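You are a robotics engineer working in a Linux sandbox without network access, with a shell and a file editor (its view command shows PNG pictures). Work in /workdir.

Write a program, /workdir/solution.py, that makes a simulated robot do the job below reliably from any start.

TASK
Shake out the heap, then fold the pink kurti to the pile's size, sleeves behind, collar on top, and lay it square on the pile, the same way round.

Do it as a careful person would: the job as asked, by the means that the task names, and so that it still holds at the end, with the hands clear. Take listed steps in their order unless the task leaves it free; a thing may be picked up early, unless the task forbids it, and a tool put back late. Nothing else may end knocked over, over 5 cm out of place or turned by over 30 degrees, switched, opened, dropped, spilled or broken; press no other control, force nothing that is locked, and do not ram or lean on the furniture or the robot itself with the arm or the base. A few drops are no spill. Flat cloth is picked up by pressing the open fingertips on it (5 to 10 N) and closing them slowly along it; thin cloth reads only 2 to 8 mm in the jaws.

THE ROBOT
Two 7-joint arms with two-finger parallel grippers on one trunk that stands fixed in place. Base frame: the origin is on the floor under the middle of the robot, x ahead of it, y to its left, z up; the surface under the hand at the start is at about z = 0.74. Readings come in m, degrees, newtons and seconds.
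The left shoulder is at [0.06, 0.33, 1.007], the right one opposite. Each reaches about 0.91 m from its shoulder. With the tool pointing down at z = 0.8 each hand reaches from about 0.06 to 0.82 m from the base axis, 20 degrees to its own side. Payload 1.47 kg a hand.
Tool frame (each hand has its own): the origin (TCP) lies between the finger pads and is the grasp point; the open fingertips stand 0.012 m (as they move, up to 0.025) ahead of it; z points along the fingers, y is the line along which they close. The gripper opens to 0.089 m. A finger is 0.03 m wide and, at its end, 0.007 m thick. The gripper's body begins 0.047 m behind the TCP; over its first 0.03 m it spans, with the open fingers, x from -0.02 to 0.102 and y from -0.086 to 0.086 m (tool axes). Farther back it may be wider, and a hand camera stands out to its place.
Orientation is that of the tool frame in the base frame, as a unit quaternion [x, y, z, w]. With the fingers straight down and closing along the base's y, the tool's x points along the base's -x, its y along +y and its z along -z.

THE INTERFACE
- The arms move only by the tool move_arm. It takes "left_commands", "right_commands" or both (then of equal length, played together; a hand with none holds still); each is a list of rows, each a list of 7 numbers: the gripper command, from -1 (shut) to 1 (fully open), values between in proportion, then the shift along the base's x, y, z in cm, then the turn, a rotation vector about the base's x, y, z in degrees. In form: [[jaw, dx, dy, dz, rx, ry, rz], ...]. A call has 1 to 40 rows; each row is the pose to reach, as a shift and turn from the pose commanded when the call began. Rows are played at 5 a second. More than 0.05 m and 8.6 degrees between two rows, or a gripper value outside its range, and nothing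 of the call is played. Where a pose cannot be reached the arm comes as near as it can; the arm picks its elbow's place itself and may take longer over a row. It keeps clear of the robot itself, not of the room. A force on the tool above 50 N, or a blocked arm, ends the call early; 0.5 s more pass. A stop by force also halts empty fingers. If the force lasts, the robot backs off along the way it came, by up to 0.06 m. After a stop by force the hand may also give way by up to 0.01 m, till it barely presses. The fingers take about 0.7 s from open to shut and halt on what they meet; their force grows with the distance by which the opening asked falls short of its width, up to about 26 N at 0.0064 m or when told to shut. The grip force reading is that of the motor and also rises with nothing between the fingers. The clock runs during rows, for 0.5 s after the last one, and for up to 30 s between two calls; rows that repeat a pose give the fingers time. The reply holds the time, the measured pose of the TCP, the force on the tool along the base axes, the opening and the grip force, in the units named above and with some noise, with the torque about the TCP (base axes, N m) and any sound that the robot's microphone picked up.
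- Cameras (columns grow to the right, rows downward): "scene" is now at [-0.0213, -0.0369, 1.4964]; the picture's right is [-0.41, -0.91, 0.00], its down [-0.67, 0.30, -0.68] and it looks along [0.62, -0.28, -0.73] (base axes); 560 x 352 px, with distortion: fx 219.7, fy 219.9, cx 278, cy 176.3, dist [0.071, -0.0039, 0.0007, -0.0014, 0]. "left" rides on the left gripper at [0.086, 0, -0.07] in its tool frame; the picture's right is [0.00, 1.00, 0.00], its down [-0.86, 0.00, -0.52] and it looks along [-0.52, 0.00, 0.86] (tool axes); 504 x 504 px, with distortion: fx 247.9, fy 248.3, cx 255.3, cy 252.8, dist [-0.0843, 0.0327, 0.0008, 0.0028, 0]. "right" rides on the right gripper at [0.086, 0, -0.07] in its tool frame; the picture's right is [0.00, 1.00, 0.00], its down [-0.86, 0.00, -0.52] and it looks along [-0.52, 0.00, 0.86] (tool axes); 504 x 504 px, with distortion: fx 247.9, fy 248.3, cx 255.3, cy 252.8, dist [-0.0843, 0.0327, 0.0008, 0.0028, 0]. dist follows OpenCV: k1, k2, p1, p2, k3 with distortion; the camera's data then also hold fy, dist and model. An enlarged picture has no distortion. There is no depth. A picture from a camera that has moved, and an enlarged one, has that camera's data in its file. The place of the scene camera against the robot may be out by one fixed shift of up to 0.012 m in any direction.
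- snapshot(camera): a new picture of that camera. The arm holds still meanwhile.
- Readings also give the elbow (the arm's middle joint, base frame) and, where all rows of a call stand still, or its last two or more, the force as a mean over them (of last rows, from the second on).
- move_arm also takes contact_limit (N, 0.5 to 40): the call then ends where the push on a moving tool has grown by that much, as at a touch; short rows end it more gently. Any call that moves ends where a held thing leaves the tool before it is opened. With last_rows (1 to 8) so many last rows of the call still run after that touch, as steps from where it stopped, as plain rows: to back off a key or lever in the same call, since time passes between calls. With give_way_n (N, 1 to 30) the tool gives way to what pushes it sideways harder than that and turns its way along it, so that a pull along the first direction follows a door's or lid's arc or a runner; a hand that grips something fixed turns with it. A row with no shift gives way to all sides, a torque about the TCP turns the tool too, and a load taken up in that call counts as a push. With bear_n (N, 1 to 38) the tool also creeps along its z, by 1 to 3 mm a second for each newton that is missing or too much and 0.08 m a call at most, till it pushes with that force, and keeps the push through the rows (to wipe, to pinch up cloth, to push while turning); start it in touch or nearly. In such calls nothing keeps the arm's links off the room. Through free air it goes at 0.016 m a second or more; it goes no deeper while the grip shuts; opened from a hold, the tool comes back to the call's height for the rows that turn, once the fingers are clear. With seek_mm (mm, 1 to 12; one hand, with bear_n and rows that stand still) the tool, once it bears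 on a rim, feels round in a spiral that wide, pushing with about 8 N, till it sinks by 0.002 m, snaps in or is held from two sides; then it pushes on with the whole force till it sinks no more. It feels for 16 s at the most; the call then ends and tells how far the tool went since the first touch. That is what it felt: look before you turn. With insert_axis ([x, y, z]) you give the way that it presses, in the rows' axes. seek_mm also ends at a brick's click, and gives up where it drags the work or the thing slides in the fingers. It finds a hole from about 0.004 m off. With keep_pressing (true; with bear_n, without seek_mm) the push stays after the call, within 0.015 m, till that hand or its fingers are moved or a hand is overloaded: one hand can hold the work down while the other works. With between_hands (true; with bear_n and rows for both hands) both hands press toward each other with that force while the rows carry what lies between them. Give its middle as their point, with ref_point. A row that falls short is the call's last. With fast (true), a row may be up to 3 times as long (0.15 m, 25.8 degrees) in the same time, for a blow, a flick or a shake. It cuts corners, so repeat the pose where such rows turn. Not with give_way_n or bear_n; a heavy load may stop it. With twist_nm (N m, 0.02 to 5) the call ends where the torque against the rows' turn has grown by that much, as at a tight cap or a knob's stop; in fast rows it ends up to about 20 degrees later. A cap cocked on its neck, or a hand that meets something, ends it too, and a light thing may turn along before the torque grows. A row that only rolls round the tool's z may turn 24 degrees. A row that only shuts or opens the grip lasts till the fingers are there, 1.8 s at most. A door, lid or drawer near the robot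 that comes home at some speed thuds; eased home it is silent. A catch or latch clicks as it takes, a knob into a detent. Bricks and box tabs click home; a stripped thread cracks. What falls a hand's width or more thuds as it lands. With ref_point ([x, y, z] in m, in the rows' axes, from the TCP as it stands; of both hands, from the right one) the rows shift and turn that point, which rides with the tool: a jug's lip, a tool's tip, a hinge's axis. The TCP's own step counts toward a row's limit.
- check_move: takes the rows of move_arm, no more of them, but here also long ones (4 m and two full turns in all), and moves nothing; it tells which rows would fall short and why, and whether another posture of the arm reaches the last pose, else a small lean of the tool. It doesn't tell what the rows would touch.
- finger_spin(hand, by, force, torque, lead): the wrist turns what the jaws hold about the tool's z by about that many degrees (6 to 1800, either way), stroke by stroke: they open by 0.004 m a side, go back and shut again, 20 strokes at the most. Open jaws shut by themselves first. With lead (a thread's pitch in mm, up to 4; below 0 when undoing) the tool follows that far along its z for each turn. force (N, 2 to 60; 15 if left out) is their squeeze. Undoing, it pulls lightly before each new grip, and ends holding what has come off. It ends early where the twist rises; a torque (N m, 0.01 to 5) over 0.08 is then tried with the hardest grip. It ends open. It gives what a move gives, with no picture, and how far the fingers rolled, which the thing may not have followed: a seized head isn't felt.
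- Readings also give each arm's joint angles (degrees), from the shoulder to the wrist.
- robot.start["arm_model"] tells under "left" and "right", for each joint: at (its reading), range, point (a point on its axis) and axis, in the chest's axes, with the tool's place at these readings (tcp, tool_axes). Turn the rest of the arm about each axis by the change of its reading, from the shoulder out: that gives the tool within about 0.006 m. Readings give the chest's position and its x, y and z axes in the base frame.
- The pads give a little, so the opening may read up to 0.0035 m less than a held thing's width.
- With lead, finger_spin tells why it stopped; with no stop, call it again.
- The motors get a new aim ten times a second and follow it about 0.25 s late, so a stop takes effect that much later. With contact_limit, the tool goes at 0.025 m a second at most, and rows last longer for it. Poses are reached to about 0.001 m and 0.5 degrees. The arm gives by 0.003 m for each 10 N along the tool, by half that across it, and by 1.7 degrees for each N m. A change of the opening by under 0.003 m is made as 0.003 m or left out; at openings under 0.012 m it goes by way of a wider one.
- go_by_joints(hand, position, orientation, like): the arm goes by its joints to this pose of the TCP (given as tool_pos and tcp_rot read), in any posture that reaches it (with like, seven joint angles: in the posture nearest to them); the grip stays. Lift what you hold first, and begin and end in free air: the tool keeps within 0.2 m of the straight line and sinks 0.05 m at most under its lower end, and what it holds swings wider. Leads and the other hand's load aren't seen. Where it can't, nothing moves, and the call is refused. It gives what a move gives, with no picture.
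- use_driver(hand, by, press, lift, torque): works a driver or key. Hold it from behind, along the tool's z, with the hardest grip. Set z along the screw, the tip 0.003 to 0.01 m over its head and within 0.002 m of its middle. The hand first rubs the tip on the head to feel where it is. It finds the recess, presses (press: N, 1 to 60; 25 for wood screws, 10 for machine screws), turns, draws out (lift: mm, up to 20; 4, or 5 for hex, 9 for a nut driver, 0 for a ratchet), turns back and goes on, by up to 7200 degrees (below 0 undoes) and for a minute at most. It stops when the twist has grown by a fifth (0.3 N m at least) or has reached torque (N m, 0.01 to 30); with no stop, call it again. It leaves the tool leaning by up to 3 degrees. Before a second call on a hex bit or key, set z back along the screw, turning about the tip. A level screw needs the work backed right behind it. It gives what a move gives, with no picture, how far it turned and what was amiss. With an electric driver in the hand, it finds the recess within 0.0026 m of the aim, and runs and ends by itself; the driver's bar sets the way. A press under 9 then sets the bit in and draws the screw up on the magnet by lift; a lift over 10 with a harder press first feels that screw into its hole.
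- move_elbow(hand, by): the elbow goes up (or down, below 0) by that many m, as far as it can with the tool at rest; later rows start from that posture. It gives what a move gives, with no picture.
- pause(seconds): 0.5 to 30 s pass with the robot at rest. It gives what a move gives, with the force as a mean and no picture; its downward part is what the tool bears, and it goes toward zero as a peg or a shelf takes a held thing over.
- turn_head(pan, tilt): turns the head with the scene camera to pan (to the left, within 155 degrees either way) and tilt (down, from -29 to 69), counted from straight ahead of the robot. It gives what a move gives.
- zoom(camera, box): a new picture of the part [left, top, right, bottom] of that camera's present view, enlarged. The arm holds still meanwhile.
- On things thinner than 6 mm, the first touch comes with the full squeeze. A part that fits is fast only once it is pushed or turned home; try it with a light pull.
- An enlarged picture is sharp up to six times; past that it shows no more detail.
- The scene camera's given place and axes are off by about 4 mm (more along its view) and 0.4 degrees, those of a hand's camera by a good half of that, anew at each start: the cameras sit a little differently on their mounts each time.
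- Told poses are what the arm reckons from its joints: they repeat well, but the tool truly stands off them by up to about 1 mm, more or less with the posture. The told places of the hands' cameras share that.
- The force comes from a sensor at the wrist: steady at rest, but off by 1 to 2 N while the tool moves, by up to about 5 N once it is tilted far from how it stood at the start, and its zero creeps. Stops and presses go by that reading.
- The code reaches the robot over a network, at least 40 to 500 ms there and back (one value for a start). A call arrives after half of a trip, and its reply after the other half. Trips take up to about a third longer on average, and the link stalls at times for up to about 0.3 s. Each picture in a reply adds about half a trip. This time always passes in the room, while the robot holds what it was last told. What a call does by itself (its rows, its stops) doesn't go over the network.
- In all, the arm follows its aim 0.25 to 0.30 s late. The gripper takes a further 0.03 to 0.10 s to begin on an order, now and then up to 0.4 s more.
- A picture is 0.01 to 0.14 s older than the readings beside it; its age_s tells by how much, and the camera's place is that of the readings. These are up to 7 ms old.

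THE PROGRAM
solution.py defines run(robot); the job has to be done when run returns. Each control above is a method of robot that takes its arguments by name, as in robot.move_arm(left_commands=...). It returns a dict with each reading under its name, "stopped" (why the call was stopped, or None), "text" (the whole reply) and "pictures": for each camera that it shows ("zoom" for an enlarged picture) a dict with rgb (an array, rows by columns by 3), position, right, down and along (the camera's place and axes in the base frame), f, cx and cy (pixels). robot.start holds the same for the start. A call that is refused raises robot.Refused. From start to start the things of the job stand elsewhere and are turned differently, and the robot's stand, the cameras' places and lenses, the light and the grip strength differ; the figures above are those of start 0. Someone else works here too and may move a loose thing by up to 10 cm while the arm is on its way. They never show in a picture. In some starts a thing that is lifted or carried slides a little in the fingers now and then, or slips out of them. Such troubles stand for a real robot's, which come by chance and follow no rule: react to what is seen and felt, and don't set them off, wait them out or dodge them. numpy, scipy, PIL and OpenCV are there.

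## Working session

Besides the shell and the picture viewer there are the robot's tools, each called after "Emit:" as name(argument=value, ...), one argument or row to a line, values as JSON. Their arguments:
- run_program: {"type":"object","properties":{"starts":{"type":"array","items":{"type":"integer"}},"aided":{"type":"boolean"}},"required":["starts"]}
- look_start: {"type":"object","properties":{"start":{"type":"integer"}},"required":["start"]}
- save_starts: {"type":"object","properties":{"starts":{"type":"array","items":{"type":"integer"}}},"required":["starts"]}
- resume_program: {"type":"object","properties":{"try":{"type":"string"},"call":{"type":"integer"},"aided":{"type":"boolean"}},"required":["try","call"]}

Start 0 reads:
t: 0.0
left_tool_pos: [0.4628, -0.0131, 1.0621]
left_tcp_rot: [-0.002, 1.0, 0.0, -0.001]
left_contact_force: [0.0, 0.0, 0.0]
left_moment: [0.0, 0.0, 0.0]
left_opening: 0.0888
left_grip_force: 0.1
left_joint angles: [31.5, 10.3, 10.1, 88.9, -1.8, 81.1, -138.2]
left_elbow: [0.143, 0.2682, 1.286]
right_tool_pos: [0.2947, -0.3567, 1.1065]
right_tcp_rot: [0.0, 1.0, 0.0, 0.0]
right_contact_force: [0.0, 0.0, 0.0]
right_moment: [0.0, 0.0, 0.0]
right_opening: 0.0888
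right_grip_force: 0.0
right_joint angles: [-66.2, -59.1, 28.5, 129.3, 25.0, 104.9, 136.2]
right_elbow: [-0.0091, -0.112, 1.1972]
chest position: [-0.0, 0.0001, 1.0069]
chest axes: [[1.0, 0.0004, 0.0], [-0.0004, 1.0, 0.0], [0.0, 0.0, 1.0]]
head pan, tilt: [-24.5, 47.1]
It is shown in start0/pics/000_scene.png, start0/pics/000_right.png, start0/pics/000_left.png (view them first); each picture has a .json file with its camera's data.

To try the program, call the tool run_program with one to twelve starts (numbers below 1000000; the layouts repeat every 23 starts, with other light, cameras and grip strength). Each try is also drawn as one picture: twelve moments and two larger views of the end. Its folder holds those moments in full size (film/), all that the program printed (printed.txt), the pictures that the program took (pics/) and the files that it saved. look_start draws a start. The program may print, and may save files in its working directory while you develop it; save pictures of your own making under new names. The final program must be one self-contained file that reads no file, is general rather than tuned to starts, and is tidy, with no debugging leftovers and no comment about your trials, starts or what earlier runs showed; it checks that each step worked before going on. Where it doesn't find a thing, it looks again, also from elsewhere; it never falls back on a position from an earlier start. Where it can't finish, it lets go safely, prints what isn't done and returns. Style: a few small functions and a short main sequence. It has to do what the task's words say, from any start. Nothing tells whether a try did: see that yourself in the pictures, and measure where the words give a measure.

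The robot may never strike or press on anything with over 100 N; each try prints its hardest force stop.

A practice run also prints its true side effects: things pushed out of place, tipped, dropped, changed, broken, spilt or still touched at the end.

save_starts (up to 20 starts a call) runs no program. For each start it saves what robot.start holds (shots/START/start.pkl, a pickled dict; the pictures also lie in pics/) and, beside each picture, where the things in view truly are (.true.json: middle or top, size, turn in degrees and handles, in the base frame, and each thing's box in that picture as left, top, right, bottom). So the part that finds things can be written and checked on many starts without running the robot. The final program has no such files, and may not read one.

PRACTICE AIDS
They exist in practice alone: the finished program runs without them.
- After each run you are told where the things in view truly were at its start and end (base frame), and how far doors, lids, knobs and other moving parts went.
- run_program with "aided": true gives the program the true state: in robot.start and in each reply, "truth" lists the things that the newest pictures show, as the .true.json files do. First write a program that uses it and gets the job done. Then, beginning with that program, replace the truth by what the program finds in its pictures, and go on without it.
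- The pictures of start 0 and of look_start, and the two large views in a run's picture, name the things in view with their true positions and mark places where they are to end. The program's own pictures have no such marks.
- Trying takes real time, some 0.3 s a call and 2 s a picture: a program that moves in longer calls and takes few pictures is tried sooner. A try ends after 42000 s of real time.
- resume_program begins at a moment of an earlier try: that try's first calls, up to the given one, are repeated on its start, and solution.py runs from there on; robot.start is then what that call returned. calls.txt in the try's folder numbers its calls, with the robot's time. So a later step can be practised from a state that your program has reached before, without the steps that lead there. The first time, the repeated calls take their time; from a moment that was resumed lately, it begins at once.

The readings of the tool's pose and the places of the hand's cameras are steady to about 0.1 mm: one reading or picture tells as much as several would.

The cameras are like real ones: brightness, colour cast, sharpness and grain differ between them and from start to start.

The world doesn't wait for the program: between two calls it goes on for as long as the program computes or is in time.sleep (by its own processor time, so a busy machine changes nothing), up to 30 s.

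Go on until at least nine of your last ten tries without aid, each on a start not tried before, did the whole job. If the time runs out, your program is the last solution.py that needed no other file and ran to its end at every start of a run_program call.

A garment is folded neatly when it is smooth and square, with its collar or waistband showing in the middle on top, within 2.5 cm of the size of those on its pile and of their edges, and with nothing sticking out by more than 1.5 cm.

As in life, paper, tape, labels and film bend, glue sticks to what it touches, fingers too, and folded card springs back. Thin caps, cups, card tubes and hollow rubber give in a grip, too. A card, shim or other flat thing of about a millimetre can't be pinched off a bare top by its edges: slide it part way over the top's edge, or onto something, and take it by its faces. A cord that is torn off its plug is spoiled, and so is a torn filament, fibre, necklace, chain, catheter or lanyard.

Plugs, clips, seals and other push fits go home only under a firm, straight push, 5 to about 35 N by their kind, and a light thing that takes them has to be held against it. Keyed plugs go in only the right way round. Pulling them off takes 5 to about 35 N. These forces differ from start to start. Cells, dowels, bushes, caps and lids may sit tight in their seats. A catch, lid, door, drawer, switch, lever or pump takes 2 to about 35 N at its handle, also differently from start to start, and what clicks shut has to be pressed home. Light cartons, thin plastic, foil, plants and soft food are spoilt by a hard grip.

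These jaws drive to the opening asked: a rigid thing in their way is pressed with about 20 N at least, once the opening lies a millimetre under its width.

```bash
cd /workdir; ls -laR . | head -50; cat start0/pics/*.json; nproc; free -g; python3 -c "import numpy, scipy, cv2, PIL; print(numpy.__version__, scipy.__version__, cv2.__version__, PIL.__version__)"; pip list 2>/dev/null
```

```text
.:
total 16
drwxr-xr-x  4 agent agent 4096 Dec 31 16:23 .
drwxr-xr-x 22 root  root  4096 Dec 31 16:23 ..
drwxr-xr-x  2 agent agent 4096 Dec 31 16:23 pics
drwxr-xr-x  3 agent agent 4096 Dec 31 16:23 start0

./pics:
total 8
drwxr-xr-x 2 agent agent 4096 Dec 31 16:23 .
drwxr-xr-x 4 agent agent 4096 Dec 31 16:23 ..

./start0:
total 12
drwxr-xr-x 3 agent agent 4096 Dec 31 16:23 .
drwxr-xr-x 4 agent agent 4096 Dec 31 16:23 ..
drwxr-xr-x 2 agent agent 4096 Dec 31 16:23 pics

./start0/pics:
total 876
drwxr-xr-x 2 agent agent   4096 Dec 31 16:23 .
drwxr-xr-x 3 agent agent   4096 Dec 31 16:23 ..
-rw-r--r-- 1 agent agent    274 Jan  1  1970 000_left.json
-rw-r--r-- 1 agent agent 274826 Jan  1  1970 000_left.png
-rw-r--r-- 1 agent agent    272 Jan  1  1970 000_right.json
-rw-r--r-- 1 agent agent 331272 Jan  1  1970 000_right.png
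-rw-r--r-- 1 agent agent    276 Jan  1  1970 000_scene.json
-rw-r--r-- 1 agent agent 264700 Jan  1  1970 000_scene.png
{"position": [0.3762, -0.0131, 1.1325], "right": [-0.0042, 1.0, 0.0015], "down": [0.8567, 0.0029, 0.5159], "along": [0.5159, 0.0033, -0.8567], "f": 247.9, "cx": 255.3, "cy": 252.8, "fy": 248.3, "dist": [-0.0843, 0.0327, 0.0008, 0.0028, 0], "model": "radial", "age_s": 0.025}{"position": [0.209, -0.3565, 1.1765], "right": [-0.0011, 1.0, 0.0004], "down": [0.8561, 0.0007, 0.5168], "along": [0.5168, 0.001, -0.8561], "f": 247.9, "cx": 255.3, "cy": 252.8, "fy": 248.3, "dist": [-0.0843, 0.0327, 0.0008, 0.0028, 0], "model": "radial", "age_s": 0.051}{"position": [-0.0213, -0.0369, 1.4964], "right": [-0.415, -0.9098, 0.0], "down": [-0.666, 0.3038, -0.6813], "along": [0.6198, -0.2827, -0.732], "f": 219.7, "cx": 278.0, "cy": 176.3, "fy": 219.9, "dist": [0.071, -0.0039, 0.0007, -0.0014, 0], "model": "radial", "age_s": 0.045}2
               total        used        free      shared  buff/cache   available
Mem:               3           0           3           0           0           3
Swap:              0           0           0
2.3.5 1.16.1 4.12.0 12.3.0
```

View /workdir/start0/pics/000_scene.png

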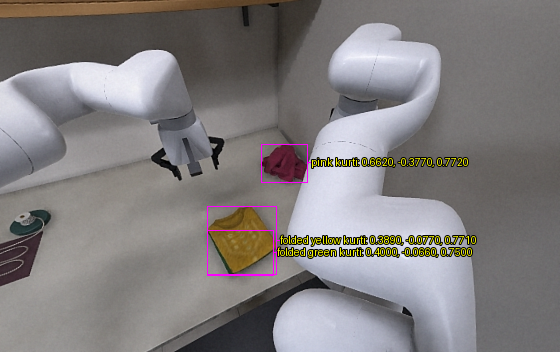

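View /workdir/start0/pics/000_left.png

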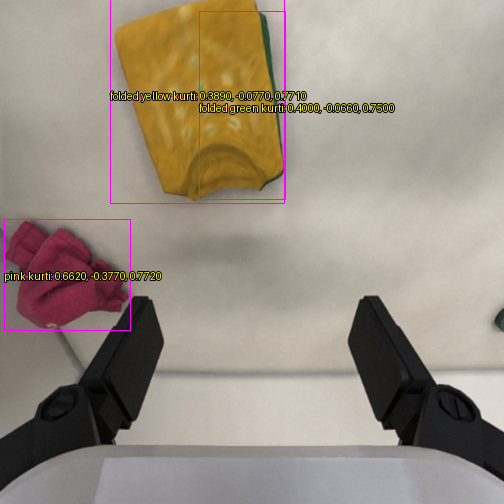

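View /workdir/start0/pics/000_right.png

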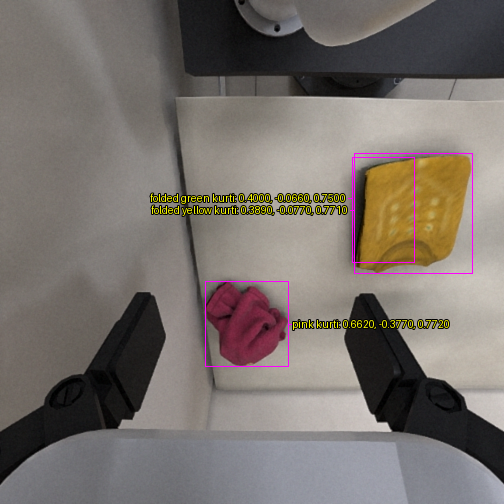

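Emit:
save_starts(
  starts=[0,1,2,3,4,5,6,7,8,9,10,11,12,13,14,15,16,17,18,19],
)

```text
shots/0: start.pkl, pics/000_scene.true.json, pics/000_right.true.json, pics/000_left.true.json
shots/1: start.pkl, pics/000_scene.true.json, pics/000_right.true.json, pics/000_left.true.json
shots/2: start.pkl, pics/000_scene.true.json, pics/000_right.true.json, pics/000_left.true.json
shots/3: start.pkl, pics/000_scene.true.json, pics/000_right.true.json, pics/000_left.true.json
shots/4: start.pkl, pics/000_scene.true.json, pics/000_right.true.json, pics/000_left.true.json
shots/5: start.pkl, pics/000_scene.true.json, pics/000_right.true.json, pics/000_left.true.json
shots/6: start.pkl, pics/000_scene.true.json, pics/000_right.true.json, pics/000_left.true.json
shots/7: start.pkl, pics/000_scene.true.json, pics/000_right.true.json, pics/000_left.true.json
shots/8: start.pkl, pics/000_scene.true.json, pics/000_right.true.json, pics/000_left.true.json
shots/9: start.pkl, pics/000_scene.true.json, pics/000_right.true.json, pics/000_left.true.json
shots/10: start.pkl, pics/000_scene.true.json, pics/000_right.true.json, pics/000_left.true.json
shots/11: start.pkl, pics/000_scene.true.json, pics/000_right.true.json, pics/000_left.true.json
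shots/12: start.pkl, pics/000_scene.true.json, pics/000_right.true.json, pics/000_left.true.json
shots/13: start.pkl, pics/000_scene.true.json, pics/000_right.true.json, pics/000_left.true.json
shots/14: start.pkl, pics/000_scene.true.json, pics/000_right.true.json, pics/000_left.true.json
shots/15: start.pkl, pics/000_scene.true.json, pics/000_right.true.json, pics/000_left.true.json
shots/16: start.pkl, pics/000_scene.true.json, pics/000_right.true.json, pics/000_left.true.json
shots/17: start.pkl, pics/000_scene.true.json, pics/000_right.true.json, pics/000_left.true.json
shots/18: start.pkl, pics/000_scene.true.json, pics/000_right.true.json, pics/000_left.true.json
shots/19: start.pkl, pics/000_scene.true.json, pics/000_right.true.json, pics/000_left.true.json
```

Emit:
save_starts(
  starts=[20,21,22],
)

```text
shots/20: start.pkl, pics/000_scene.true.json, pics/000_right.true.json, pics/000_left.true.json
shots/21: start.pkl, pics/000_scene.true.json, pics/000_right.true.json, pics/000_left.true.json
shots/22: start.pkl, pics/000_scene.true.json, pics/000_right.true.json, pics/000_left.true.json
```

Emit:
look_start(
  start=1,
)

```text
t: 0.0
left_tool_pos: [0.4612, -0.0374, 0.9824]
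left_tcp_rot: [0.0, 1.0, 0.0, 0.0]
left_contact_force: [0.0, 0.0, 0.0]
left_moment: [0.0, 0.0, 0.0]
left_opening: 0.0888
left_grip_force: 0.1
left_joint angles: [34.9, 13.9, 8.5, 97.2, -2.2, 69.1, -136.0]
left_elbow: [0.154, 0.2549, 1.279]
right_tool_pos: [0.2866, -0.3635, 1.0722]
right_tcp_rot: [-0.001, 1.0, 0.0, 0.001]
right_contact_force: [0.0, 0.0, 0.0]
right_moment: [0.0, 0.0, 0.0]
right_opening: 0.0888
right_grip_force: 0.1
right_joint angles: [-57.1, -58.9, 25.8, 137.3, 22.1, 98.2, 140.2]
right_elbow: [-0.0441, -0.1281, 1.1991]
chest position: [0.0002, -0.0, 1.007]
chest axes: [[1.0, 0.0, 0.0], [0.0, 1.0, 0.0], [0.0, 0.0, 1.0]]
head pan, tilt: [-22.1, 47.1]
pictures: runs/003_start1/pics/000_scene.png, runs/003_start1/pics/000_right.png, runs/003_start1/pics/000_left.png
```

```bash
cd /workdir; cat shots/0/pics/*.true.json; echo; python3 -c "
import pickle,json
d=pickle.load(open('shots/0/start.pkl','rb'))
for k,v in d.items():
    if k!='pictures': print(k, v)
for k,v in d['pictures'].items(): print(k, {a:(b if a!='rgb' else b.shape) for a,b in v.items()})
for s in range(23):
    d=pickle.load(open(f'shots/{s}/start.pkl','rb'))
    seen={}
    for c in ['scene','left','right']:
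        t=json.load(open(f'shots/{s}/pics/000_{c}.true.json'))
        print(s,c,t) if s==1 else None
"
```

```text
{"time_s": 0.0, "things": [{"name": "pink kurti", "centre": [0.662, -0.377, 0.772], "corners": [[0.542, -0.419, 0.748], [0.613, -0.474, 0.742], [0.765, -0.311, 0.743], [0.717, -0.278, 0.744]], "top_z": 0.851, "own_corners": [[0.661, -0.298, 0.741], [0.666, -0.371, 0.741], [0.562, -0.422, 0.741], [0.742, -0.326, 0.741]], "lies_open": 0.21, "neck": [0.636, -0.46, 0.745], "box": [4, 219, 130, 330]}, {"name": "folded yellow kurti", "centre": [0.389, -0.077, 0.771], "size": [0.189, 0.229, 0.021], "yaw": -81.0, "tilt": 0, "foot_top_z": [0.761, 0.782], "box": [110, -5, 284, 203]}, {"name": "folded green kurti", "centre": [0.4, -0.066, 0.75], "size": [0.189, 0.229, 0.021], "yaw": -83.0, "tilt": 0, "foot_top_z": [0.738, 0.762], "box": [199, 11, 285, 199]}]}{"time_s": 0.0, "things": [{"name": "pink kurti", "centre": [0.662, -0.377, 0.772], "corners": [[0.542, -0.419, 0.748], [0.613, -0.474, 0.742], [0.765, -0.311, 0.743], [0.717, -0.278, 0.744]], "top_z": 0.851, "own_corners": [[0.661, -0.298, 0.741], [0.666, -0.371, 0.741], [0.562, -0.422, 0.741], [0.742, -0.326, 0.741]], "lies_open": 0.21, "neck": [0.636, -0.46, 0.745], "box": [205, 281, 288, 366]}, {"name": "folded yellow kurti", "centre": [0.389, -0.077, 0.771], "size": [0.189, 0.229, 0.021], "yaw": -81.0, "tilt": 0, "foot_top_z": [0.761, 0.782], "box": [354, 153, 472, 273]}, {"name": "folded green kurti", "centre": [0.4, -0.066, 0.75], "size": [0.189, 0.229, 0.021], "yaw": -83.0, "tilt": 0, "foot_top_z": [0.738, 0.762], "box": [352, 157, 414, 262]}]}{"time_s": 0.0, "things": [{"name": "pink kurti", "centre": [0.662, -0.377, 0.772], "corners": [[0.542, -0.419, 0.748], [0.613, -0.474, 0.742], [0.765, -0.311, 0.743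], [0.717, -0.278, 0.744]], "top_z": 0.851, "own_corners": [[0.661, -0.298, 0.741], [0.666, -0.371, 0.741], [0.562, -0.422, 0.741], [0.742, -0.326, 0.741]], "lies_open": 0.21, "neck": [0.636, -0.46, 0.745], "box": [261, 144, 307, 182]}, {"name": "folded yellow kurti", "centre": [0.389, -0.077, 0.771], "size": [0.189, 0.229, 0.021], "yaw": -81.0, "tilt": 0, "foot_top_z": [0.761, 0.782], "box": [207, 206, 276, 274]}, {"name": "folded green kurti", "centre": [0.4, -0.066, 0.75], "size": [0.189, 0.229, 0.021], "yaw": -83.0, "tilt": 0, "foot_top_z": [0.738, 0.762], "box": [207, 230, 273, 275]}]}
stopped None
text t: 0.0
left_tool_pos: [0.4628, -0.0131, 1.0621]
left_tcp_rot: [-0.002, 1.0, 0.0, -0.001]
left_contact_force: [0.0, 0.0, 0.0]
left_moment: [0.0, 0.0, 0.0]
left_opening: 0.0888
left_grip_force: 0.1
left_joint angles: [31.5, 10.3, 10.1, 88.9, -1.8, 81.1, -138.2]
left_elbow: [0.143, 0.2682, 1.286]
right_tool_pos: [0.2947, -0.3567, 1.1065]
right_tcp_rot: [0.0, 1.0, 0.0, 0.0]
right_contact_force: [0.0, 0.0, 0.0]
right_moment: [0.0, 0.0, 0.0]
right_opening: 0.0888
right_grip_force: 0.0
right_joint angles: [-66.2, -59.1, 28.5, 129.3, 25.0, 104.9, 136.2]
right_elbow: [-0.0091, -0.112, 1.1972]
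chest position: [-0.0, 0.0001, 1.0069]
chest axes: [[1.0, 0.0004, 0.0], [-0.0004, 1.0, 0.0], [0.0, 0.0, 1.0]]
head pan, tilt: [-24.5, 47.1]
t 0.0
left_tool_pos [0.4628, -0.0131, 1.0621]
left_tcp_rot [-0.002, 1.0, 0.0, -0.001]
left_contact_force [0.0, 0.0, 0.0]
left_moment [0.0, 0.0, 0.0]
left_opening 0.0888
left_grip_force 0.1
left_joint angles [31.5, 10.3, 10.1, 88.9, -1.8, 81.1, -138.2]
left_elbow [0.143, 0.2682, 1.286]
right_tool_pos [0.2947, -0.3567, 1.1065]
right_tcp_rot [0.0, 1.0, 0.0, 0.0]
right_contact_force [0.0, 0.0, 0.0]
right_moment [0.0, 0.0, 0.0]
right_opening 0.0888
right_grip_force 0.0
right_joint angles [-66.2, -59.1, 28.5, 129.3, 25.0, 104.9, 136.2]
right_elbow [-0.0091, -0.112, 1.1972]
chest position [-0.0, 0.0001, 1.0069]
chest axes [[1.0, 0.0004, 0.0], [-0.0004, 1.0, 0.0], [0.0, 0.0, 1.0]]
head pan, tilt [-24.5, 47.1]
arm_model {'left': {'at': [31.46, 10.26, 10.08, 88.9, -1.75, 81.08, -138.18], 'range': [[-175.0, 175.0], [-116.0, 118.0], [-175.0, 175.0], [-3.0, 181.0], [-175.0, 175.0], [-95.0, 178.0], [-175.0, 175.0]], 'point': [[0.06, 0.33, 0.0], [0.06, 0.33, 0.0], [0.1045, 0.3028, 0.2883], [0.1431, 0.2684, 0.2791], [0.4065, 0.0373, 0.3021], [0.4065, 0.0373, 0.3021], [0.4631, -0.0132, 0.2049]], 'axis': [[0.0, 0.0, -1.0], [0.5219, 0.853, 0.0], [-0.1519, 0.0929, -0.984], [0.6607, 0.75, -0.0312], [-0.7379, 0.6565, 0.1564], [0.6646, 0.7472, -0.0009], [0.0017, -0.0003, 1.0]], 'slides': [False, False, False, False, False, False, False], 'tcp': [0.4629, -0.0131, 0.0551], 'tool_axes': [[-1.0, -0.0029, 0.0017], [-0.0029, 1.0, 0.0003], [-0.0017, 0.0003, -1.0]]}, 'right': {'at': [-66.21, -59.09, 28.5, 129.32, 25.02, 104.92, 136.24], 'range': [[-175.0, 175.0], [-116.0, 118.0], [-175.0, 175.0], [-3.0, 181.0], [-175.0, 175.0], [-95.0, 178.0], [-175.0, 175.0]], 'point':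 [[0.06, -0.33, 0.0], [0.06, -0.33, 0.0], [-0.0414, -0.1, 0.1505], [-0.0089, -0.1116, 0.1901], [0.2398, -0.3042, 0.3462], [0.2398, -0.3042, 0.3462], [0.2946, -0.3568, 0.2492]], 'axis': [[0.0, 0.0, 1.0], [0.915, 0.4034, 0.0], [-0.3461, 0.785, 0.5138], [0.7052, 0.5788, -0.4094], [0.698, -0.6681, 0.2577], [0.6916, 0.7222, -0.0009], [-0.0005, -0.0008, -1.0]], 'slides': [False, False, False, False, False, False, False], 'tcp': [0.2946, -0.3569, 0.0994], 'tool_axes': [[-1.0, 0.0001, 0.0005], [0.0001, 1.0, -0.0008], [-0.0005, -0.0008, -1.0]]}}
scene {'position': array([-0.0213, -0.0369,  1.4964]), 'right': array([-0.415 , -0.9098,  0.    ]), 'down': array([-0.666 ,  0.3038, -0.6813]), 'along': array([ 0.6198, -0.2827, -0.732 ]), 'f': 219.7, 'cx': 278.0, 'cy': 176.3, 'fy': 219.9, 'dist': array([ 0.071 , -0.0039,  0.0007, -0.0014,  0.    ]), 'model': 'radial', 'age_s': 0.045, 'rgb': (352, 560, 3)}
right {'position': array([ 0.209 , -0.3565,  1.1765]), 'right': array([-1.1e-03,  1.0e+00,  4.0e-04]), 'down': array([8.561e-01, 7.000e-04, 5.168e-01]), 'along': array([ 0.5168,  0.001 , -0.8561]), 'f': 247.9, 'cx': 255.3, 'cy': 252.8, 'fy': 248.3, 'dist': array([-0.0843,  0.0327,  0.0008,  0.0028,  0.    ]), 'model': 'radial', 'age_s': 0.051, 'rgb': (504, 504, 3)}
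left {'position': array([ 0.3762, -0.0131,  1.1325]), 'right': array([-0.0042,  1.    ,  0.0015]), 'down': array([0.8567, 0.0029, 0.5159]), 'along': array([ 0.5159,  0.0033, -0.8567]), 'f': 247.9, 'cx': 255.3, 'cy': 252.8, 'fy': 248.3, 'dist': array([-0.0843,  0.0327,  0.0008,  0.0028,  0.    ]), 'model': 'radial', 'age_s': 0.025, 'rgb': (504, 504, 3)}
1 scene {'time_s': 0.0, 'things': [{'name': 'pink kurti', 'centre': [0.675, -0.288, 0.772], 'corners': [[0.554, -0.327, 0.748], [0.624, -0.383, 0.742], [0.779, -0.224, 0.743], [0.733, -0.19, 0.744]], 'top_z': 0.851, 'own_corners': [[0.676, -0.208, 0.741], [0.679, -0.281, 0.741], [0.573, -0.33, 0.741], [0.756, -0.238, 0.741]], 'lies_open': 0.21, 'neck': [0.646, -0.37, 0.745], 'box': [244, 139, 302, 189]}, {'name': 'folded yellow kurti', 'centre': [0.378, -0.136, 0.771], 'size': [0.189, 0.229, 0.021], 'yaw': -80.0, 'tilt': 0, 'foot_top_z': [0.761, 0.782], 'box': [218, 209, 304, 291]}, {'name': 'folded green kurti', 'centre': [0.39, -0.124, 0.75], 'size': [0.189, 0.229, 0.021], 'yaw': -83.0, 'tilt': 0, 'foot_top_z': [0.738, 0.762], 'box': [217, 234, 299, 293]}]}
1 left {'time_s': 0.0, 'things': [{'name': 'pink kurti', 'centre': [0.675, -0.288, 0.772], 'corners': [[0.554, -0.327, 0.748], [0.624, -0.383, 0.742], [0.779, -0.224, 0.743], [0.733, -0.19, 0.744]], 'top_z': 0.851, 'own_corners': [[0.676, -0.208, 0.741], [0.679, -0.281, 0.741], [0.573, -0.33, 0.741], [0.756, -0.238, 0.741]], 'lies_open': 0.21, 'neck': [0.646, -0.37, 0.745], 'box': [35, 249, 173, 379]}, {'name': 'folded yellow kurti', 'centre': [0.378, -0.136, 0.771], 'size': [0.189, 0.229, 0.021], 'yaw': -80.0, 'tilt': 0, 'foot_top_z': [0.761, 0.782], 'box': [15, -12, 260, 220]}, {'name': 'folded green kurti', 'centre': [0.39, -0.124, 0.75], 'size': [0.189, 0.229, 0.021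], 'yaw': -83.0, 'tilt': 0, 'foot_top_z': [0.738, 0.762], 'box': [160, -5, 263, 214]}]}
1 right {'time_s': 0.0, 'things': [{'name': 'pink kurti', 'centre': [0.675, -0.288, 0.772], 'corners': [[0.554, -0.327, 0.748], [0.624, -0.383, 0.742], [0.779, -0.224, 0.743], [0.733, -0.19, 0.744]], 'top_z': 0.851, 'own_corners': [[0.676, -0.208, 0.741], [0.679, -0.281, 0.741], [0.573, -0.33, 0.741], [0.756, -0.238, 0.741]], 'lies_open': 0.21, 'neck': [0.646, -0.37, 0.745], 'box': [245, 302, 329, 390]}, {'name': 'folded yellow kurti', 'centre': [0.378, -0.136, 0.771], 'size': [0.189, 0.229, 0.021], 'yaw': -80.0, 'tilt': 0, 'foot_top_z': [0.761, 0.782], 'box': [334, 158, 455, 286]}, {'name': 'folded green kurti', 'centre': [0.39, -0.124, 0.75], 'size': [0.189, 0.229, 0.021], 'yaw': -83.0, 'tilt': 0, 'foot_top_z': [0.738, 0.762], 'box': [332, 162, 395, 274]}]}
```

```bash
cd /workdir; mkdir -p viz; python3 -c "
import cv2, numpy as np
ims=[cv2.imread(f'shots/{s}/pics/000_scene.png') for s in range(23)]
ims.append(np.zeros_like(ims[0]))
for i,im in enumerate(ims): cv2.putText(im,str(i),(5,25),0,0.8,(0,255,255),2)
for k in range(2):
    cv2.imwrite(f'viz/scenes{k}.png',np.vstack([np.hstack(ims[k*12+r*3:k*12+r*3+3]) for r in range(4)]))
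"
```

```text
(no output)
```

View /workdir/viz/scenes0.png

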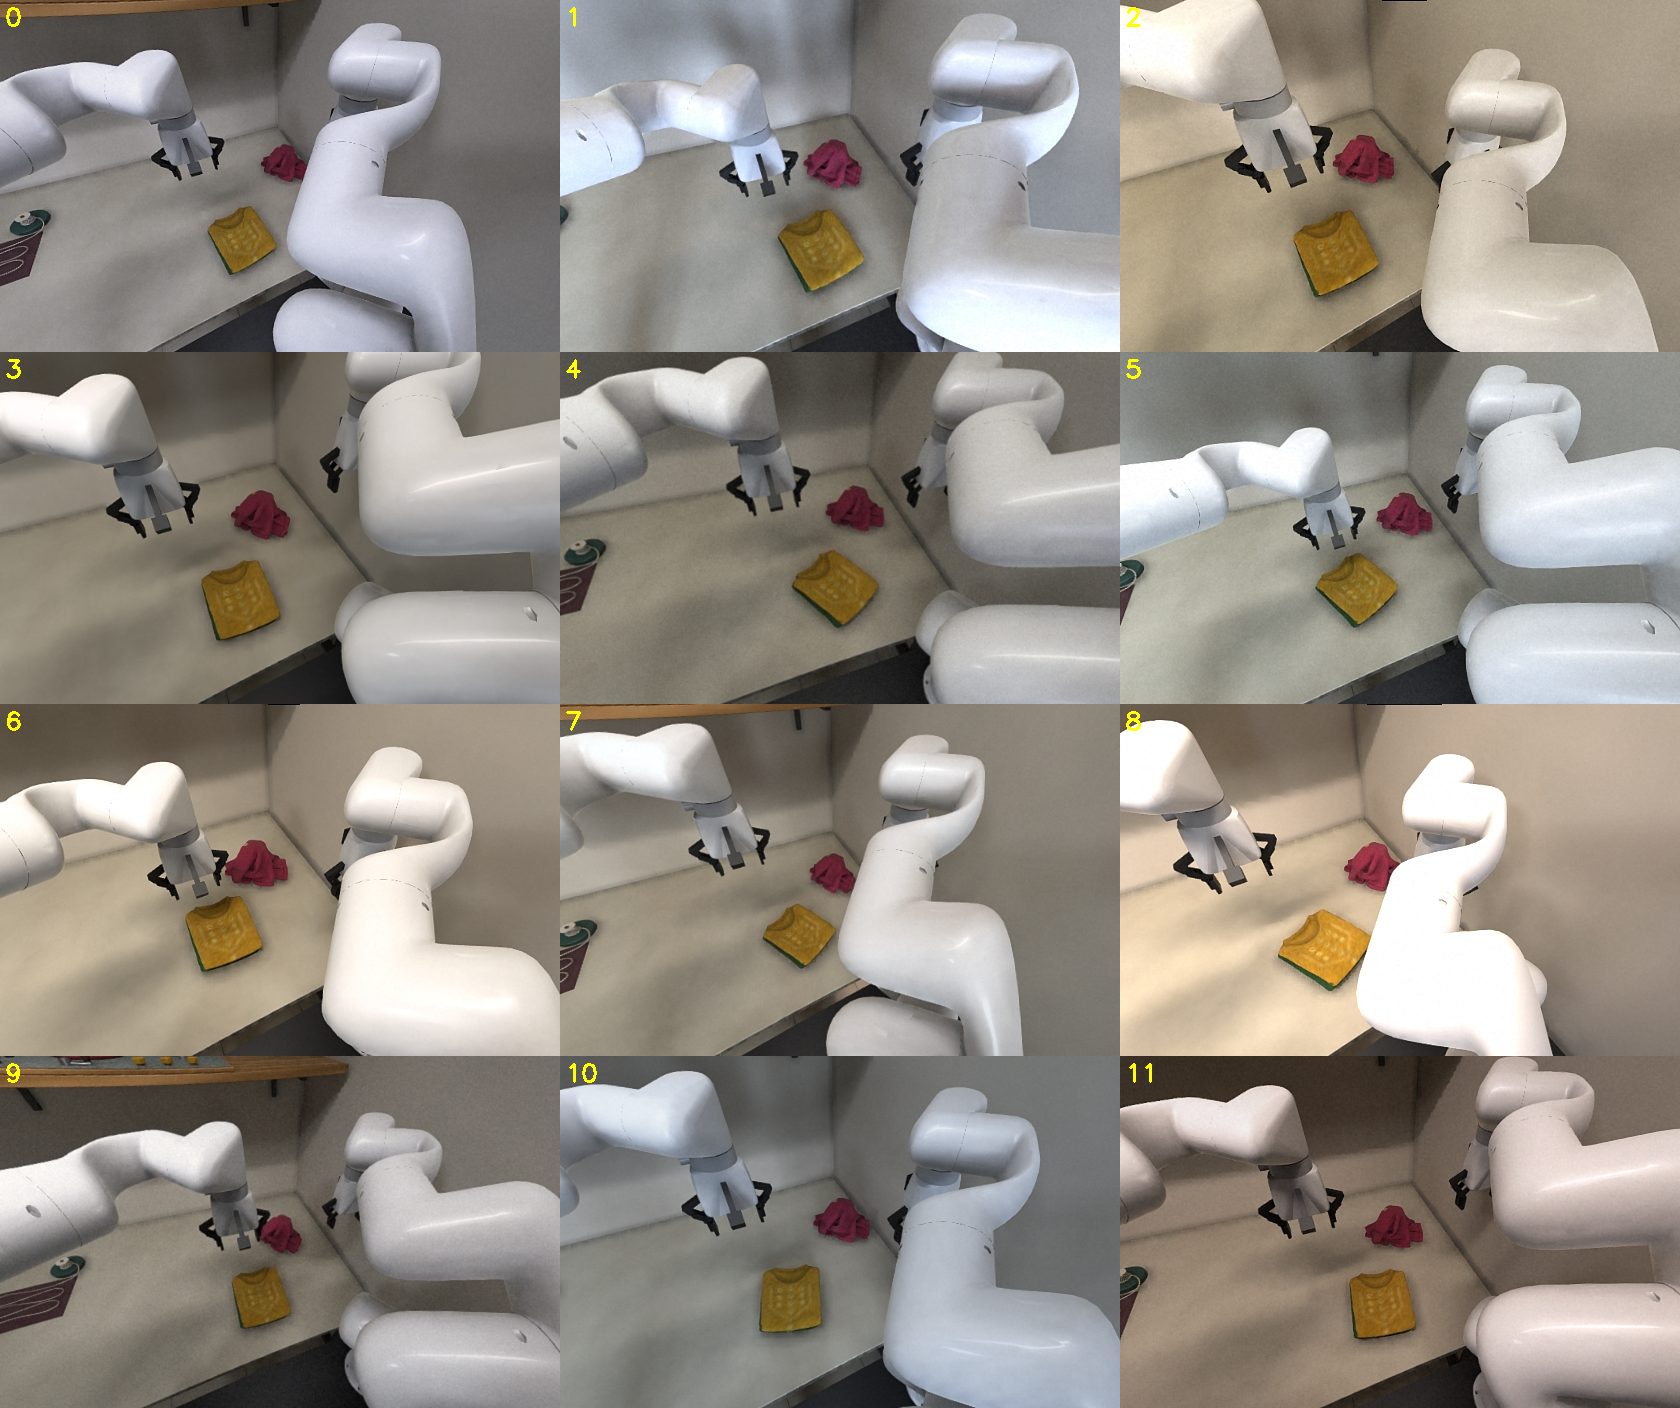

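View /workdir/viz/scenes1.png

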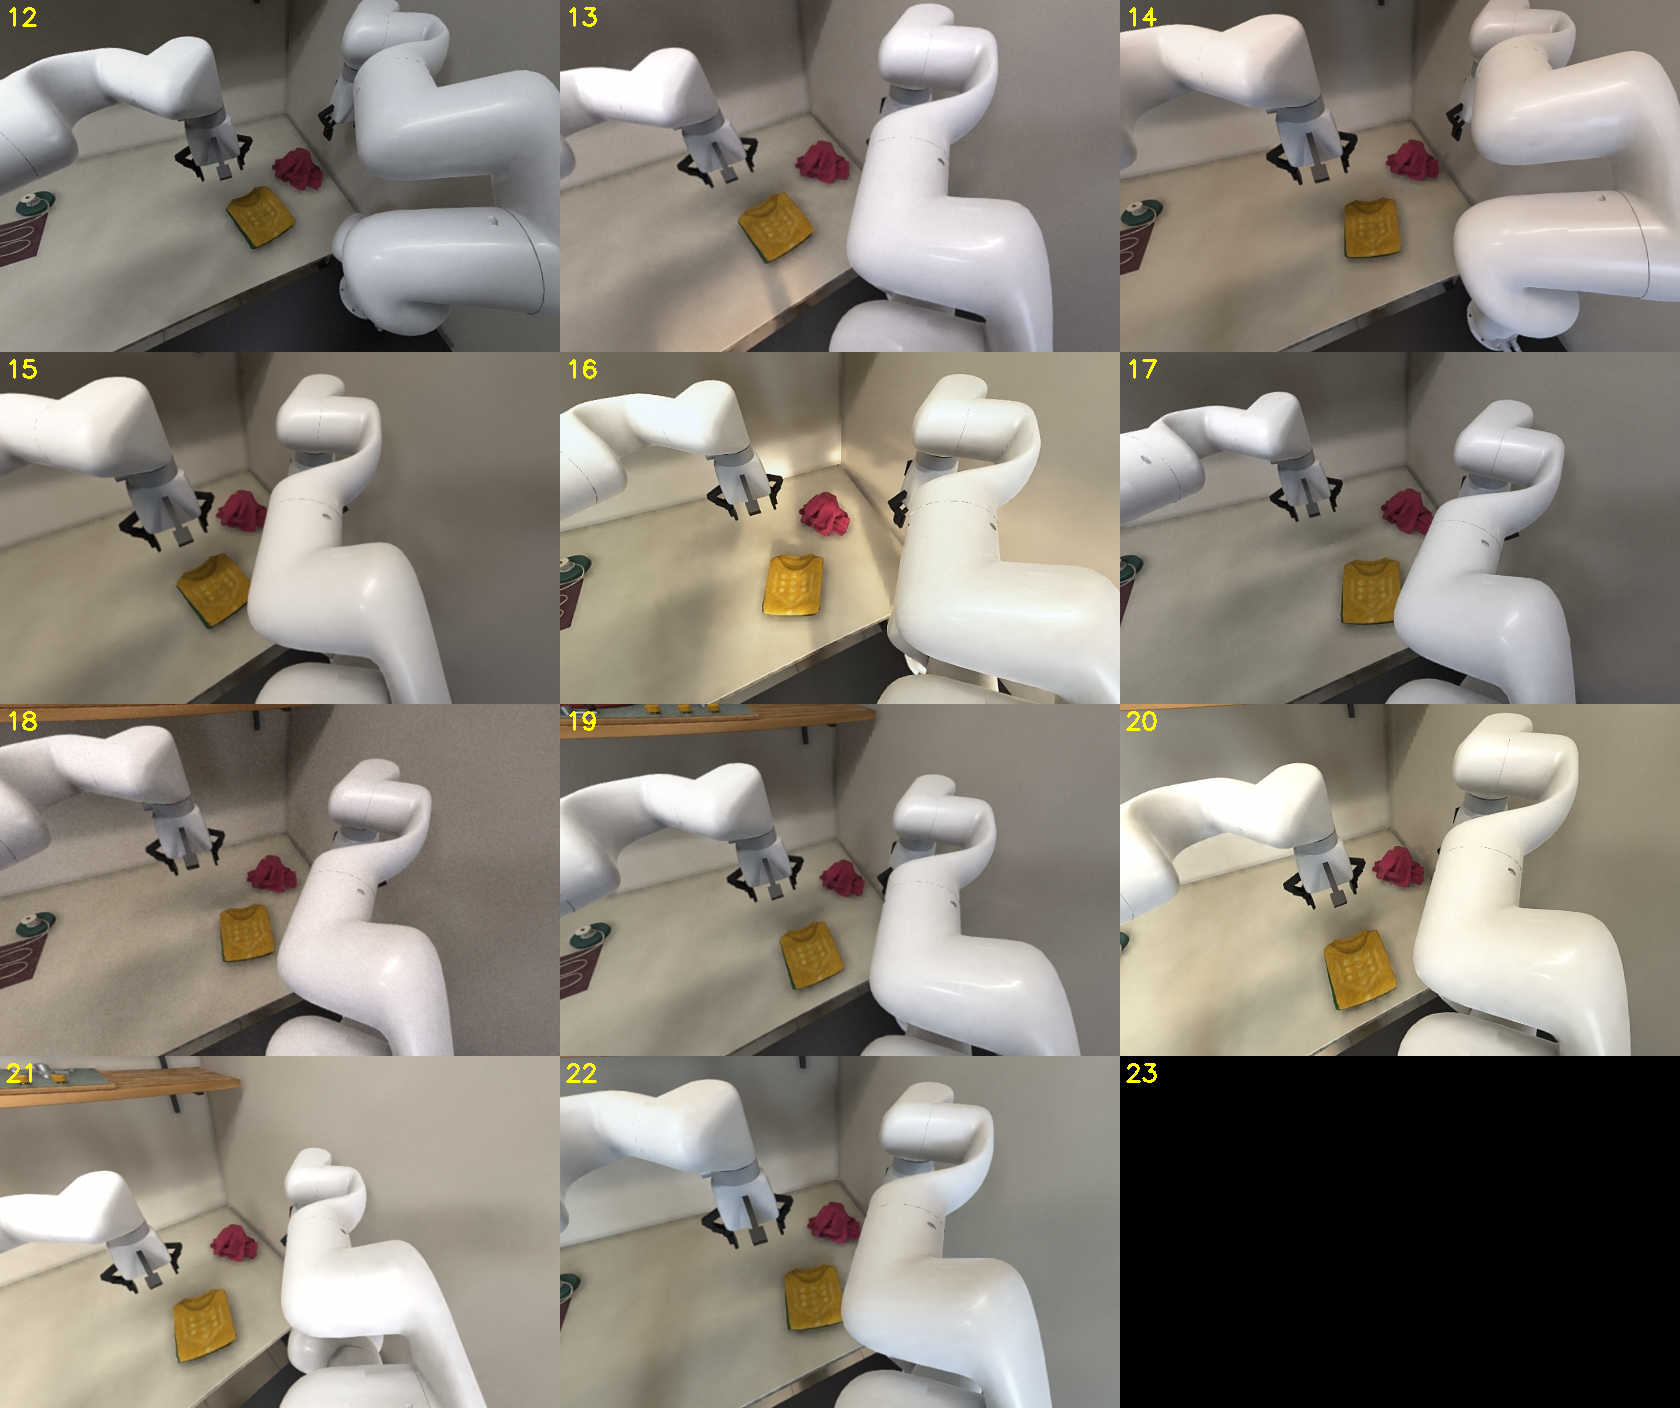

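```bash
cd /workdir; python3 -c "
import pickle,json
for s in range(23):
    d=pickle.load(open(f'shots/{s}/start.pkl','rb'))
    seen={}
    for c in ['scene','left','right']:
        t=json.load(open(f'shots/{s}/pics/000_{c}.true.json'))
        for th in t['things']: seen[th['name']]=th
    print(s,d['left_tool_pos'],d['right_tool_pos'],d['head pan, tilt'])
    for n,th in seen.items():
        print('    ',n,{k:v for k,v in th.items() if k in ('centre','size','yaw','foot_top_z','top_z','lies_open','neck')})
"
```

```text
0 [0.4628, -0.0131, 1.0621] [0.2947, -0.3567, 1.1065] [-24.5, 47.1]
     pink kurti {'centre': [0.662, -0.377, 0.772], 'top_z': 0.851, 'lies_open': 0.21, 'neck': [0.636, -0.46, 0.745]}
     folded yellow kurti {'centre': [0.389, -0.077, 0.771], 'size': [0.189, 0.229, 0.021], 'yaw': -81.0, 'foot_top_z': [0.761, 0.782]}
     folded green kurti {'centre': [0.4, -0.066, 0.75], 'size': [0.189, 0.229, 0.021], 'yaw': -83.0, 'foot_top_z': [0.738, 0.762]}
1 [0.4612, -0.0374, 0.9824] [0.2866, -0.3635, 1.0722] [-22.1, 47.1]
     pink kurti {'centre': [0.675, -0.288, 0.772], 'top_z': 0.851, 'lies_open': 0.21, 'neck': [0.646, -0.37, 0.745]}
     folded yellow kurti {'centre': [0.378, -0.136, 0.771], 'size': [0.189, 0.229, 0.021], 'yaw': -80.0, 'foot_top_z': [0.761, 0.782]}
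     folded green kurti {'centre': [0.39, -0.124, 0.75], 'size': [0.189, 0.229, 0.021], 'yaw': -83.0, 'foot_top_z': [0.738, 0.762]}
2 [0.387, -0.0599, 1.0985] [0.2667, -0.3781, 1.0153] [-29.2, 47.6]
     pink kurti {'centre': [0.681, -0.305, 0.772], 'top_z': 0.851, 'lies_open': 0.21, 'neck': [0.662, -0.389, 0.745]}
     folded yellow kurti {'centre': [0.401, -0.092, 0.771], 'size': [0.189, 0.229, 0.021], 'yaw': -89.0, 'foot_top_z': [0.761, 0.782]}
     folded green kurti {'centre': [0.412, -0.088, 0.75], 'size': [0.189, 0.229, 0.021], 'yaw': -92.0, 'foot_top_z': [0.738, 0.762]}
3 [0.4627, 0.0037, 1.0529] [0.3621, -0.3926, 1.11] [-24.9, 47.2]
     pink kurti {'centre': [0.674, -0.287, 0.772], 'top_z': 0.851, 'lies_open': 0.21, 'neck': [0.642, -0.368, 0.745]}
     folded yellow kurti {'centre': [0.398, -0.107, 0.771], 'size': [0.189, 0.229, 0.021], 'yaw': -93.0, 'foot_top_z': [0.761, 0.782]}
     folded green kurti {'centre': [0.408, -0.106, 0.75], 'size': [0.189, 0.229, 0.021], 'yaw': -95.0, 'foot_top_z': [0.738, 0.762]}
4 [0.4619, -0.0271, 1.0699] [0.3776, -0.3776, 1.072] [-17.7, 47.2]
     pink kurti {'centre': [0.69, -0.316, 0.772], 'top_z': 0.851, 'lies_open': 0.2, 'neck': [0.686, -0.403, 0.745]}
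     folded yellow kurti {'centre': [0.4, -0.147, 0.771], 'size': [0.189, 0.229, 0.021], 'yaw': -59.0, 'foot_top_z': [0.761, 0.782]}
     folded green kurti {'centre': [0.406, -0.142, 0.75], 'size': [0.189, 0.229, 0.021], 'yaw': -62.0, 'foot_top_z': [0.738, 0.762]}
5 [0.4601, -0.0521, 0.9823] [0.3719, -0.3834, 1.0725] [-21.9, 46.0]
     pink kurti {'centre': [0.686, -0.347, 0.772], 'top_z': 0.851, 'lies_open': 0.21, 'neck': [0.68, -0.434, 0.745]}
     folded yellow kurti {'centre': [0.443, -0.08, 0.771], 'size': [0.189, 0.229, 0.021], 'yaw': -64.0, 'foot_top_z': [0.761, 0.782]}
     folded green kurti {'centre': [0.45, -0.075, 0.75], 'size': [0.189, 0.229, 0.021], 'yaw': -67.0, 'foot_top_z': [0.738, 0.762]}
6 [0.458, -0.064, 0.9824] [0.272, -0.3747, 1.0211] [-26.1, 47.8]
     pink kurti {'centre': [0.667, -0.291, 0.772], 'top_z': 0.851, 'lies_open': 0.21, 'neck': [0.668, -0.378, 0.745]}
     folded yellow kurti {'centre': [0.463, -0.099, 0.771], 'size': [0.189, 0.229, 0.021], 'yaw': -91.0, 'foot_top_z': [0.761, 0.782]}
     folded green kurti {'centre': [0.473, -0.097, 0.75], 'size': [0.189, 0.229, 0.021], 'yaw': -94.0, 'foot_top_z': [0.738, 0.762]}
7 [0.463, -0.0047, 1.1058] [0.2961, -0.3556, 1.0947] [-26.1, 46.3]
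     pink kurti {'centre': [0.648, -0.333, 0.772], 'top_z': 0.851, 'lies_open': 0.2, 'neck': [0.603, -0.408, 0.745]}
     folded yellow kurti {'centre': [0.425, -0.099, 0.771], 'size': [0.189, 0.229, 0.021], 'yaw': -61.0, 'foot_top_z': [0.761, 0.782]}
     folded green kurti {'centre': [0.431, -0.094, 0.75], 'size': [0.189, 0.229, 0.021], 'yaw': -64.0, 'foot_top_z': [0.738, 0.762]}
8 [0.4966, 0.0026, 1.0593] [0.3029, -0.3494, 1.0141] [-31.1, 47.3]
     pink kurti {'centre': [0.656, -0.368, 0.772], 'top_z': 0.851, 'lies_open': 0.21, 'neck': [0.623, -0.448, 0.745]}
     folded yellow kurti {'centre': [0.449, -0.1, 0.771], 'size': [0.189, 0.229, 0.021], 'yaw': -62.0, 'foot_top_z': [0.761, 0.782]}
     folded green kurti {'centre': [0.456, -0.096, 0.75], 'size': [0.189, 0.229, 0.021], 'yaw': -65.0, 'foot_top_z': [0.738, 0.762]}
9 [0.3876, -0.0566, 1.0767] [0.3783, -0.3768, 1.0623] [-19.2, 45.5]
     pink kurti {'centre': [0.659, -0.269, 0.772], 'top_z': 0.851, 'lies_open': 0.21, 'neck': [0.621, -0.348, 0.745]}
     folded yellow kurti {'centre': [0.389, -0.096, 0.771], 'size': [0.189, 0.229, 0.021], 'yaw': -91.0, 'foot_top_z': [0.761, 0.782]}
     folded green kurti {'centre': [0.399, -0.095, 0.75], 'size': [0.189, 0.229, 0.021], 'yaw': -94.0, 'foot_top_z': [0.738, 0.762]}
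10 [0.4623, -0.0219, 1.0846] [0.2755, -0.3721, 1.0709] [-25.2, 46.4]
     pink kurti {'centre': [0.663, -0.378, 0.772], 'top_z': 0.851, 'lies_open': 0.2, 'neck': [0.644, -0.462, 0.745]}
     folded yellow kurti {'centre': [0.433, -0.093, 0.771], 'size': [0.189, 0.229, 0.021], 'yaw': -109.0, 'foot_top_z': [0.761, 0.782]}
     folded green kurti {'centre': [0.442, -0.091, 0.75], 'size': [0.189, 0.229, 0.021], 'yaw': -111.0, 'foot_top_z': [0.738, 0.762]}
11 [0.4624, -0.0031, 1.0715] [0.3896, -0.3987, 1.0959] [-20.7, 44.8]
     pink kurti {'centre': [0.686, -0.285, 0.772], 'top_z': 0.851, 'lies_open': 0.21, 'neck': [0.693, -0.371, 0.745]}
     folded yellow kurti {'centre': [0.399, -0.14, 0.771], 'size': [0.189, 0.229, 0.021], 'yaw': -100.0, 'foot_top_z': [0.761, 0.782]}
     folded green kurti {'centre': [0.409, -0.143, 0.75], 'size': [0.189, 0.229, 0.021], 'yaw': -102.0, 'foot_top_z': [0.738, 0.762]}
12 [0.39, -0.0454, 1.0717] [0.3843, -0.3901, 1.0929] [-22.3, 49.6]
     pink kurti {'centre': [0.563, -0.361, 0.772], 'top_z': 0.851, 'lies_open': 0.2, 'neck': [0.531, -0.442, 0.745]}
     folded yellow kurti {'centre': [0.417, -0.139, 0.771], 'size': [0.189, 0.229, 0.021], 'yaw': -77.0, 'foot_top_z': [0.761, 0.782]}
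     folded green kurti {'centre': [0.427, -0.127, 0.75], 'size': [0.189, 0.229, 0.021], 'yaw': -79.0, 'foot_top_z': [0.738, 0.762]}
13 [0.4622, -0.0325, 1.0299] [0.2629, -0.3808, 1.0909] [-31.7, 49.2]
     pink kurti {'centre': [0.607, -0.357, 0.772], 'top_z': 0.851, 'lies_open': 0.21, 'neck': [0.582, -0.441, 0.745]}
     folded yellow kurti {'centre': [0.444, -0.09, 0.771], 'size': [0.189, 0.229, 0.021], 'yaw': -82.0, 'foot_top_z': [0.761, 0.782]}
     folded green kurti {'centre': [0.455, -0.079, 0.75], 'size': [0.189, 0.229, 0.021], 'yaw': -85.0, 'foot_top_z': [0.738, 0.762]}
14 [0.3908, -0.0164, 1.1042] [0.4124, -0.4111, 1.092] [-21.2, 47.2]
     pink kurti {'centre': [0.672, -0.365, 0.772], 'top_z': 0.851, 'lies_open': 0.21, 'neck': [0.658, -0.451, 0.745]}
     folded yellow kurti {'centre': [0.434, -0.116, 0.771], 'size': [0.189, 0.229, 0.021], 'yaw': -103.0, 'foot_top_z': [0.761, 0.782]}
     folded green kurti {'centre': [0.444, -0.116, 0.75], 'size': [0.189, 0.229, 0.021], 'yaw': -106.0, 'foot_top_z': [0.738, 0.762]}
15 [0.3875, -0.0576, 1.0865] [0.3186, -0.3359, 1.0672] [-31.7, 47.7]
     pink kurti {'centre': [0.697, -0.318, 0.772], 'top_z': 0.851, 'lies_open': 0.2, 'neck': [0.675, -0.402, 0.745]}
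     folded yellow kurti {'centre': [0.438, -0.096, 0.771], 'size': [0.189, 0.229, 0.021], 'yaw': -80.0, 'foot_top_z': [0.761, 0.782]}
     folded green kurti {'centre': [0.449, -0.084, 0.75], 'size': [0.189, 0.229, 0.021], 'yaw': -82.0, 'foot_top_z': [0.738, 0.762]}
16 [0.4909, -0.0189, 1.0454] [0.2843, -0.3656, 1.0699] [-23.7, 48.8]
     pink kurti {'centre': [0.659, -0.266, 0.772], 'top_z': 0.851, 'lies_open': 0.21, 'neck': [0.619, -0.343, 0.745]}
     folded yellow kurti {'centre': [0.409, -0.062, 0.771], 'size': [0.189, 0.229, 0.021], 'yaw': -114.0, 'foot_top_z': [0.761, 0.782]}
     folded green kurti {'centre': [0.419, -0.058, 0.75], 'size': [0.189, 0.229, 0.021], 'yaw': -116.0, 'foot_top_z': [0.738, 0.762]}
17 [0.526, -0.0226, 1.0122] [0.2954, -0.356, 1.0325] [-22.6, 48.0]
     pink kurti {'centre': [0.661, -0.354, 0.772], 'top_z': 0.851, 'lies_open': 0.21, 'neck': [0.619, -0.43, 0.745]}
     folded yellow kurti {'centre': [0.39, -0.119, 0.771], 'size': [0.189, 0.229, 0.021], 'yaw': -108.0, 'foot_top_z': [0.761, 0.782]}
     folded green kurti {'centre': [0.399, -0.117, 0.75], 'size': [0.189, 0.229, 0.021], 'yaw': -110.0, 'foot_top_z': [0.738, 0.762]}
18 [0.4626, -0.0051, 1.1054] [0.3049, -0.3488, 1.062] [-22.3, 46.6]
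     pink kurti {'centre': [0.676, -0.282, 0.772], 'top_z': 0.851, 'lies_open': 0.2, 'neck': [0.675, -0.369, 0.745]}
     folded yellow kurti {'centre': [0.446, -0.096, 0.771], 'size': [0.189, 0.229, 0.021], 'yaw': -100.0, 'foot_top_z': [0.761, 0.782]}
     folded green kurti {'centre': [0.456, -0.099, 0.75], 'size': [0.189, 0.229, 0.021], 'yaw': -102.0, 'foot_top_z': [0.738, 0.762]}
19 [0.3883, -0.0488, 1.0896] [0.2779, -0.3701, 1.0601] [-24.6, 45.2]
     pink kurti {'centre': [0.644, -0.366, 0.772], 'top_z': 0.851, 'lies_open': 0.21, 'neck': [0.608, -0.446, 0.745]}
     folded yellow kurti {'centre': [0.36, -0.107, 0.771], 'size': [0.189, 0.229, 0.021], 'yaw': -91.0, 'foot_top_z': [0.761, 0.782]}
     folded green kurti {'centre': [0.37, -0.105, 0.75], 'size': [0.189, 0.229, 0.021], 'yaw': -94.0, 'foot_top_z': [0.738, 0.762]}
20 [0.3859, -0.0686, 1.0564] [0.2851, -0.3641, 1.1089] [-27.0, 46.0]
     pink kurti {'centre': [0.674, -0.382, 0.772], 'top_z': 0.851, 'lies_open': 0.21, 'neck': [0.65, -0.465, 0.745]}
     folded yellow kurti {'centre': [0.344, -0.082, 0.771], 'size': [0.189, 0.229, 0.021], 'yaw': -95.0, 'foot_top_z': [0.761, 0.782]}
     folded green kurti {'centre': [0.354, -0.084, 0.75], 'size': [0.189, 0.229, 0.021], 'yaw': -97.0, 'foot_top_z': [0.738, 0.762]}
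21 [0.4621, -0.0304, 1.0192] [0.3027, -0.407, 1.0277] [-37.4, 41.7]
     pink kurti {'centre': [0.699, -0.352, 0.772], 'top_z': 0.851, 'lies_open': 0.2, 'neck': [0.664, -0.432, 0.745]}
     folded yellow kurti {'centre': [0.433, -0.093, 0.771], 'size': [0.189, 0.229, 0.021], 'yaw': -104.0, 'foot_top_z': [0.761, 0.782]}
     folded green kurti {'centre': [0.442, -0.094, 0.75], 'size': [0.189, 0.229, 0.021], 'yaw': -107.0, 'foot_top_z': [0.738, 0.762]}
22 [0.39, -0.0333, 1.099] [0.311, -0.343, 1.0819] [-24.3, 46.1]
     pink kurti {'centre': [0.672, -0.329, 0.772], 'top_z': 0.851, 'lies_open': 0.2, 'neck': [0.657, -0.415, 0.745]}
     folded yellow kurti {'centre': [0.396, -0.14, 0.771], 'size': [0.189, 0.229, 0.021], 'yaw': -103.0, 'foot_top_z': [0.761, 0.782]}
     folded green kurti {'centre': [0.405, -0.14, 0.75], 'size': [0.189, 0.229, 0.021], 'yaw': -106.0, 'foot_top_z': [0.738, 0.762]}
```

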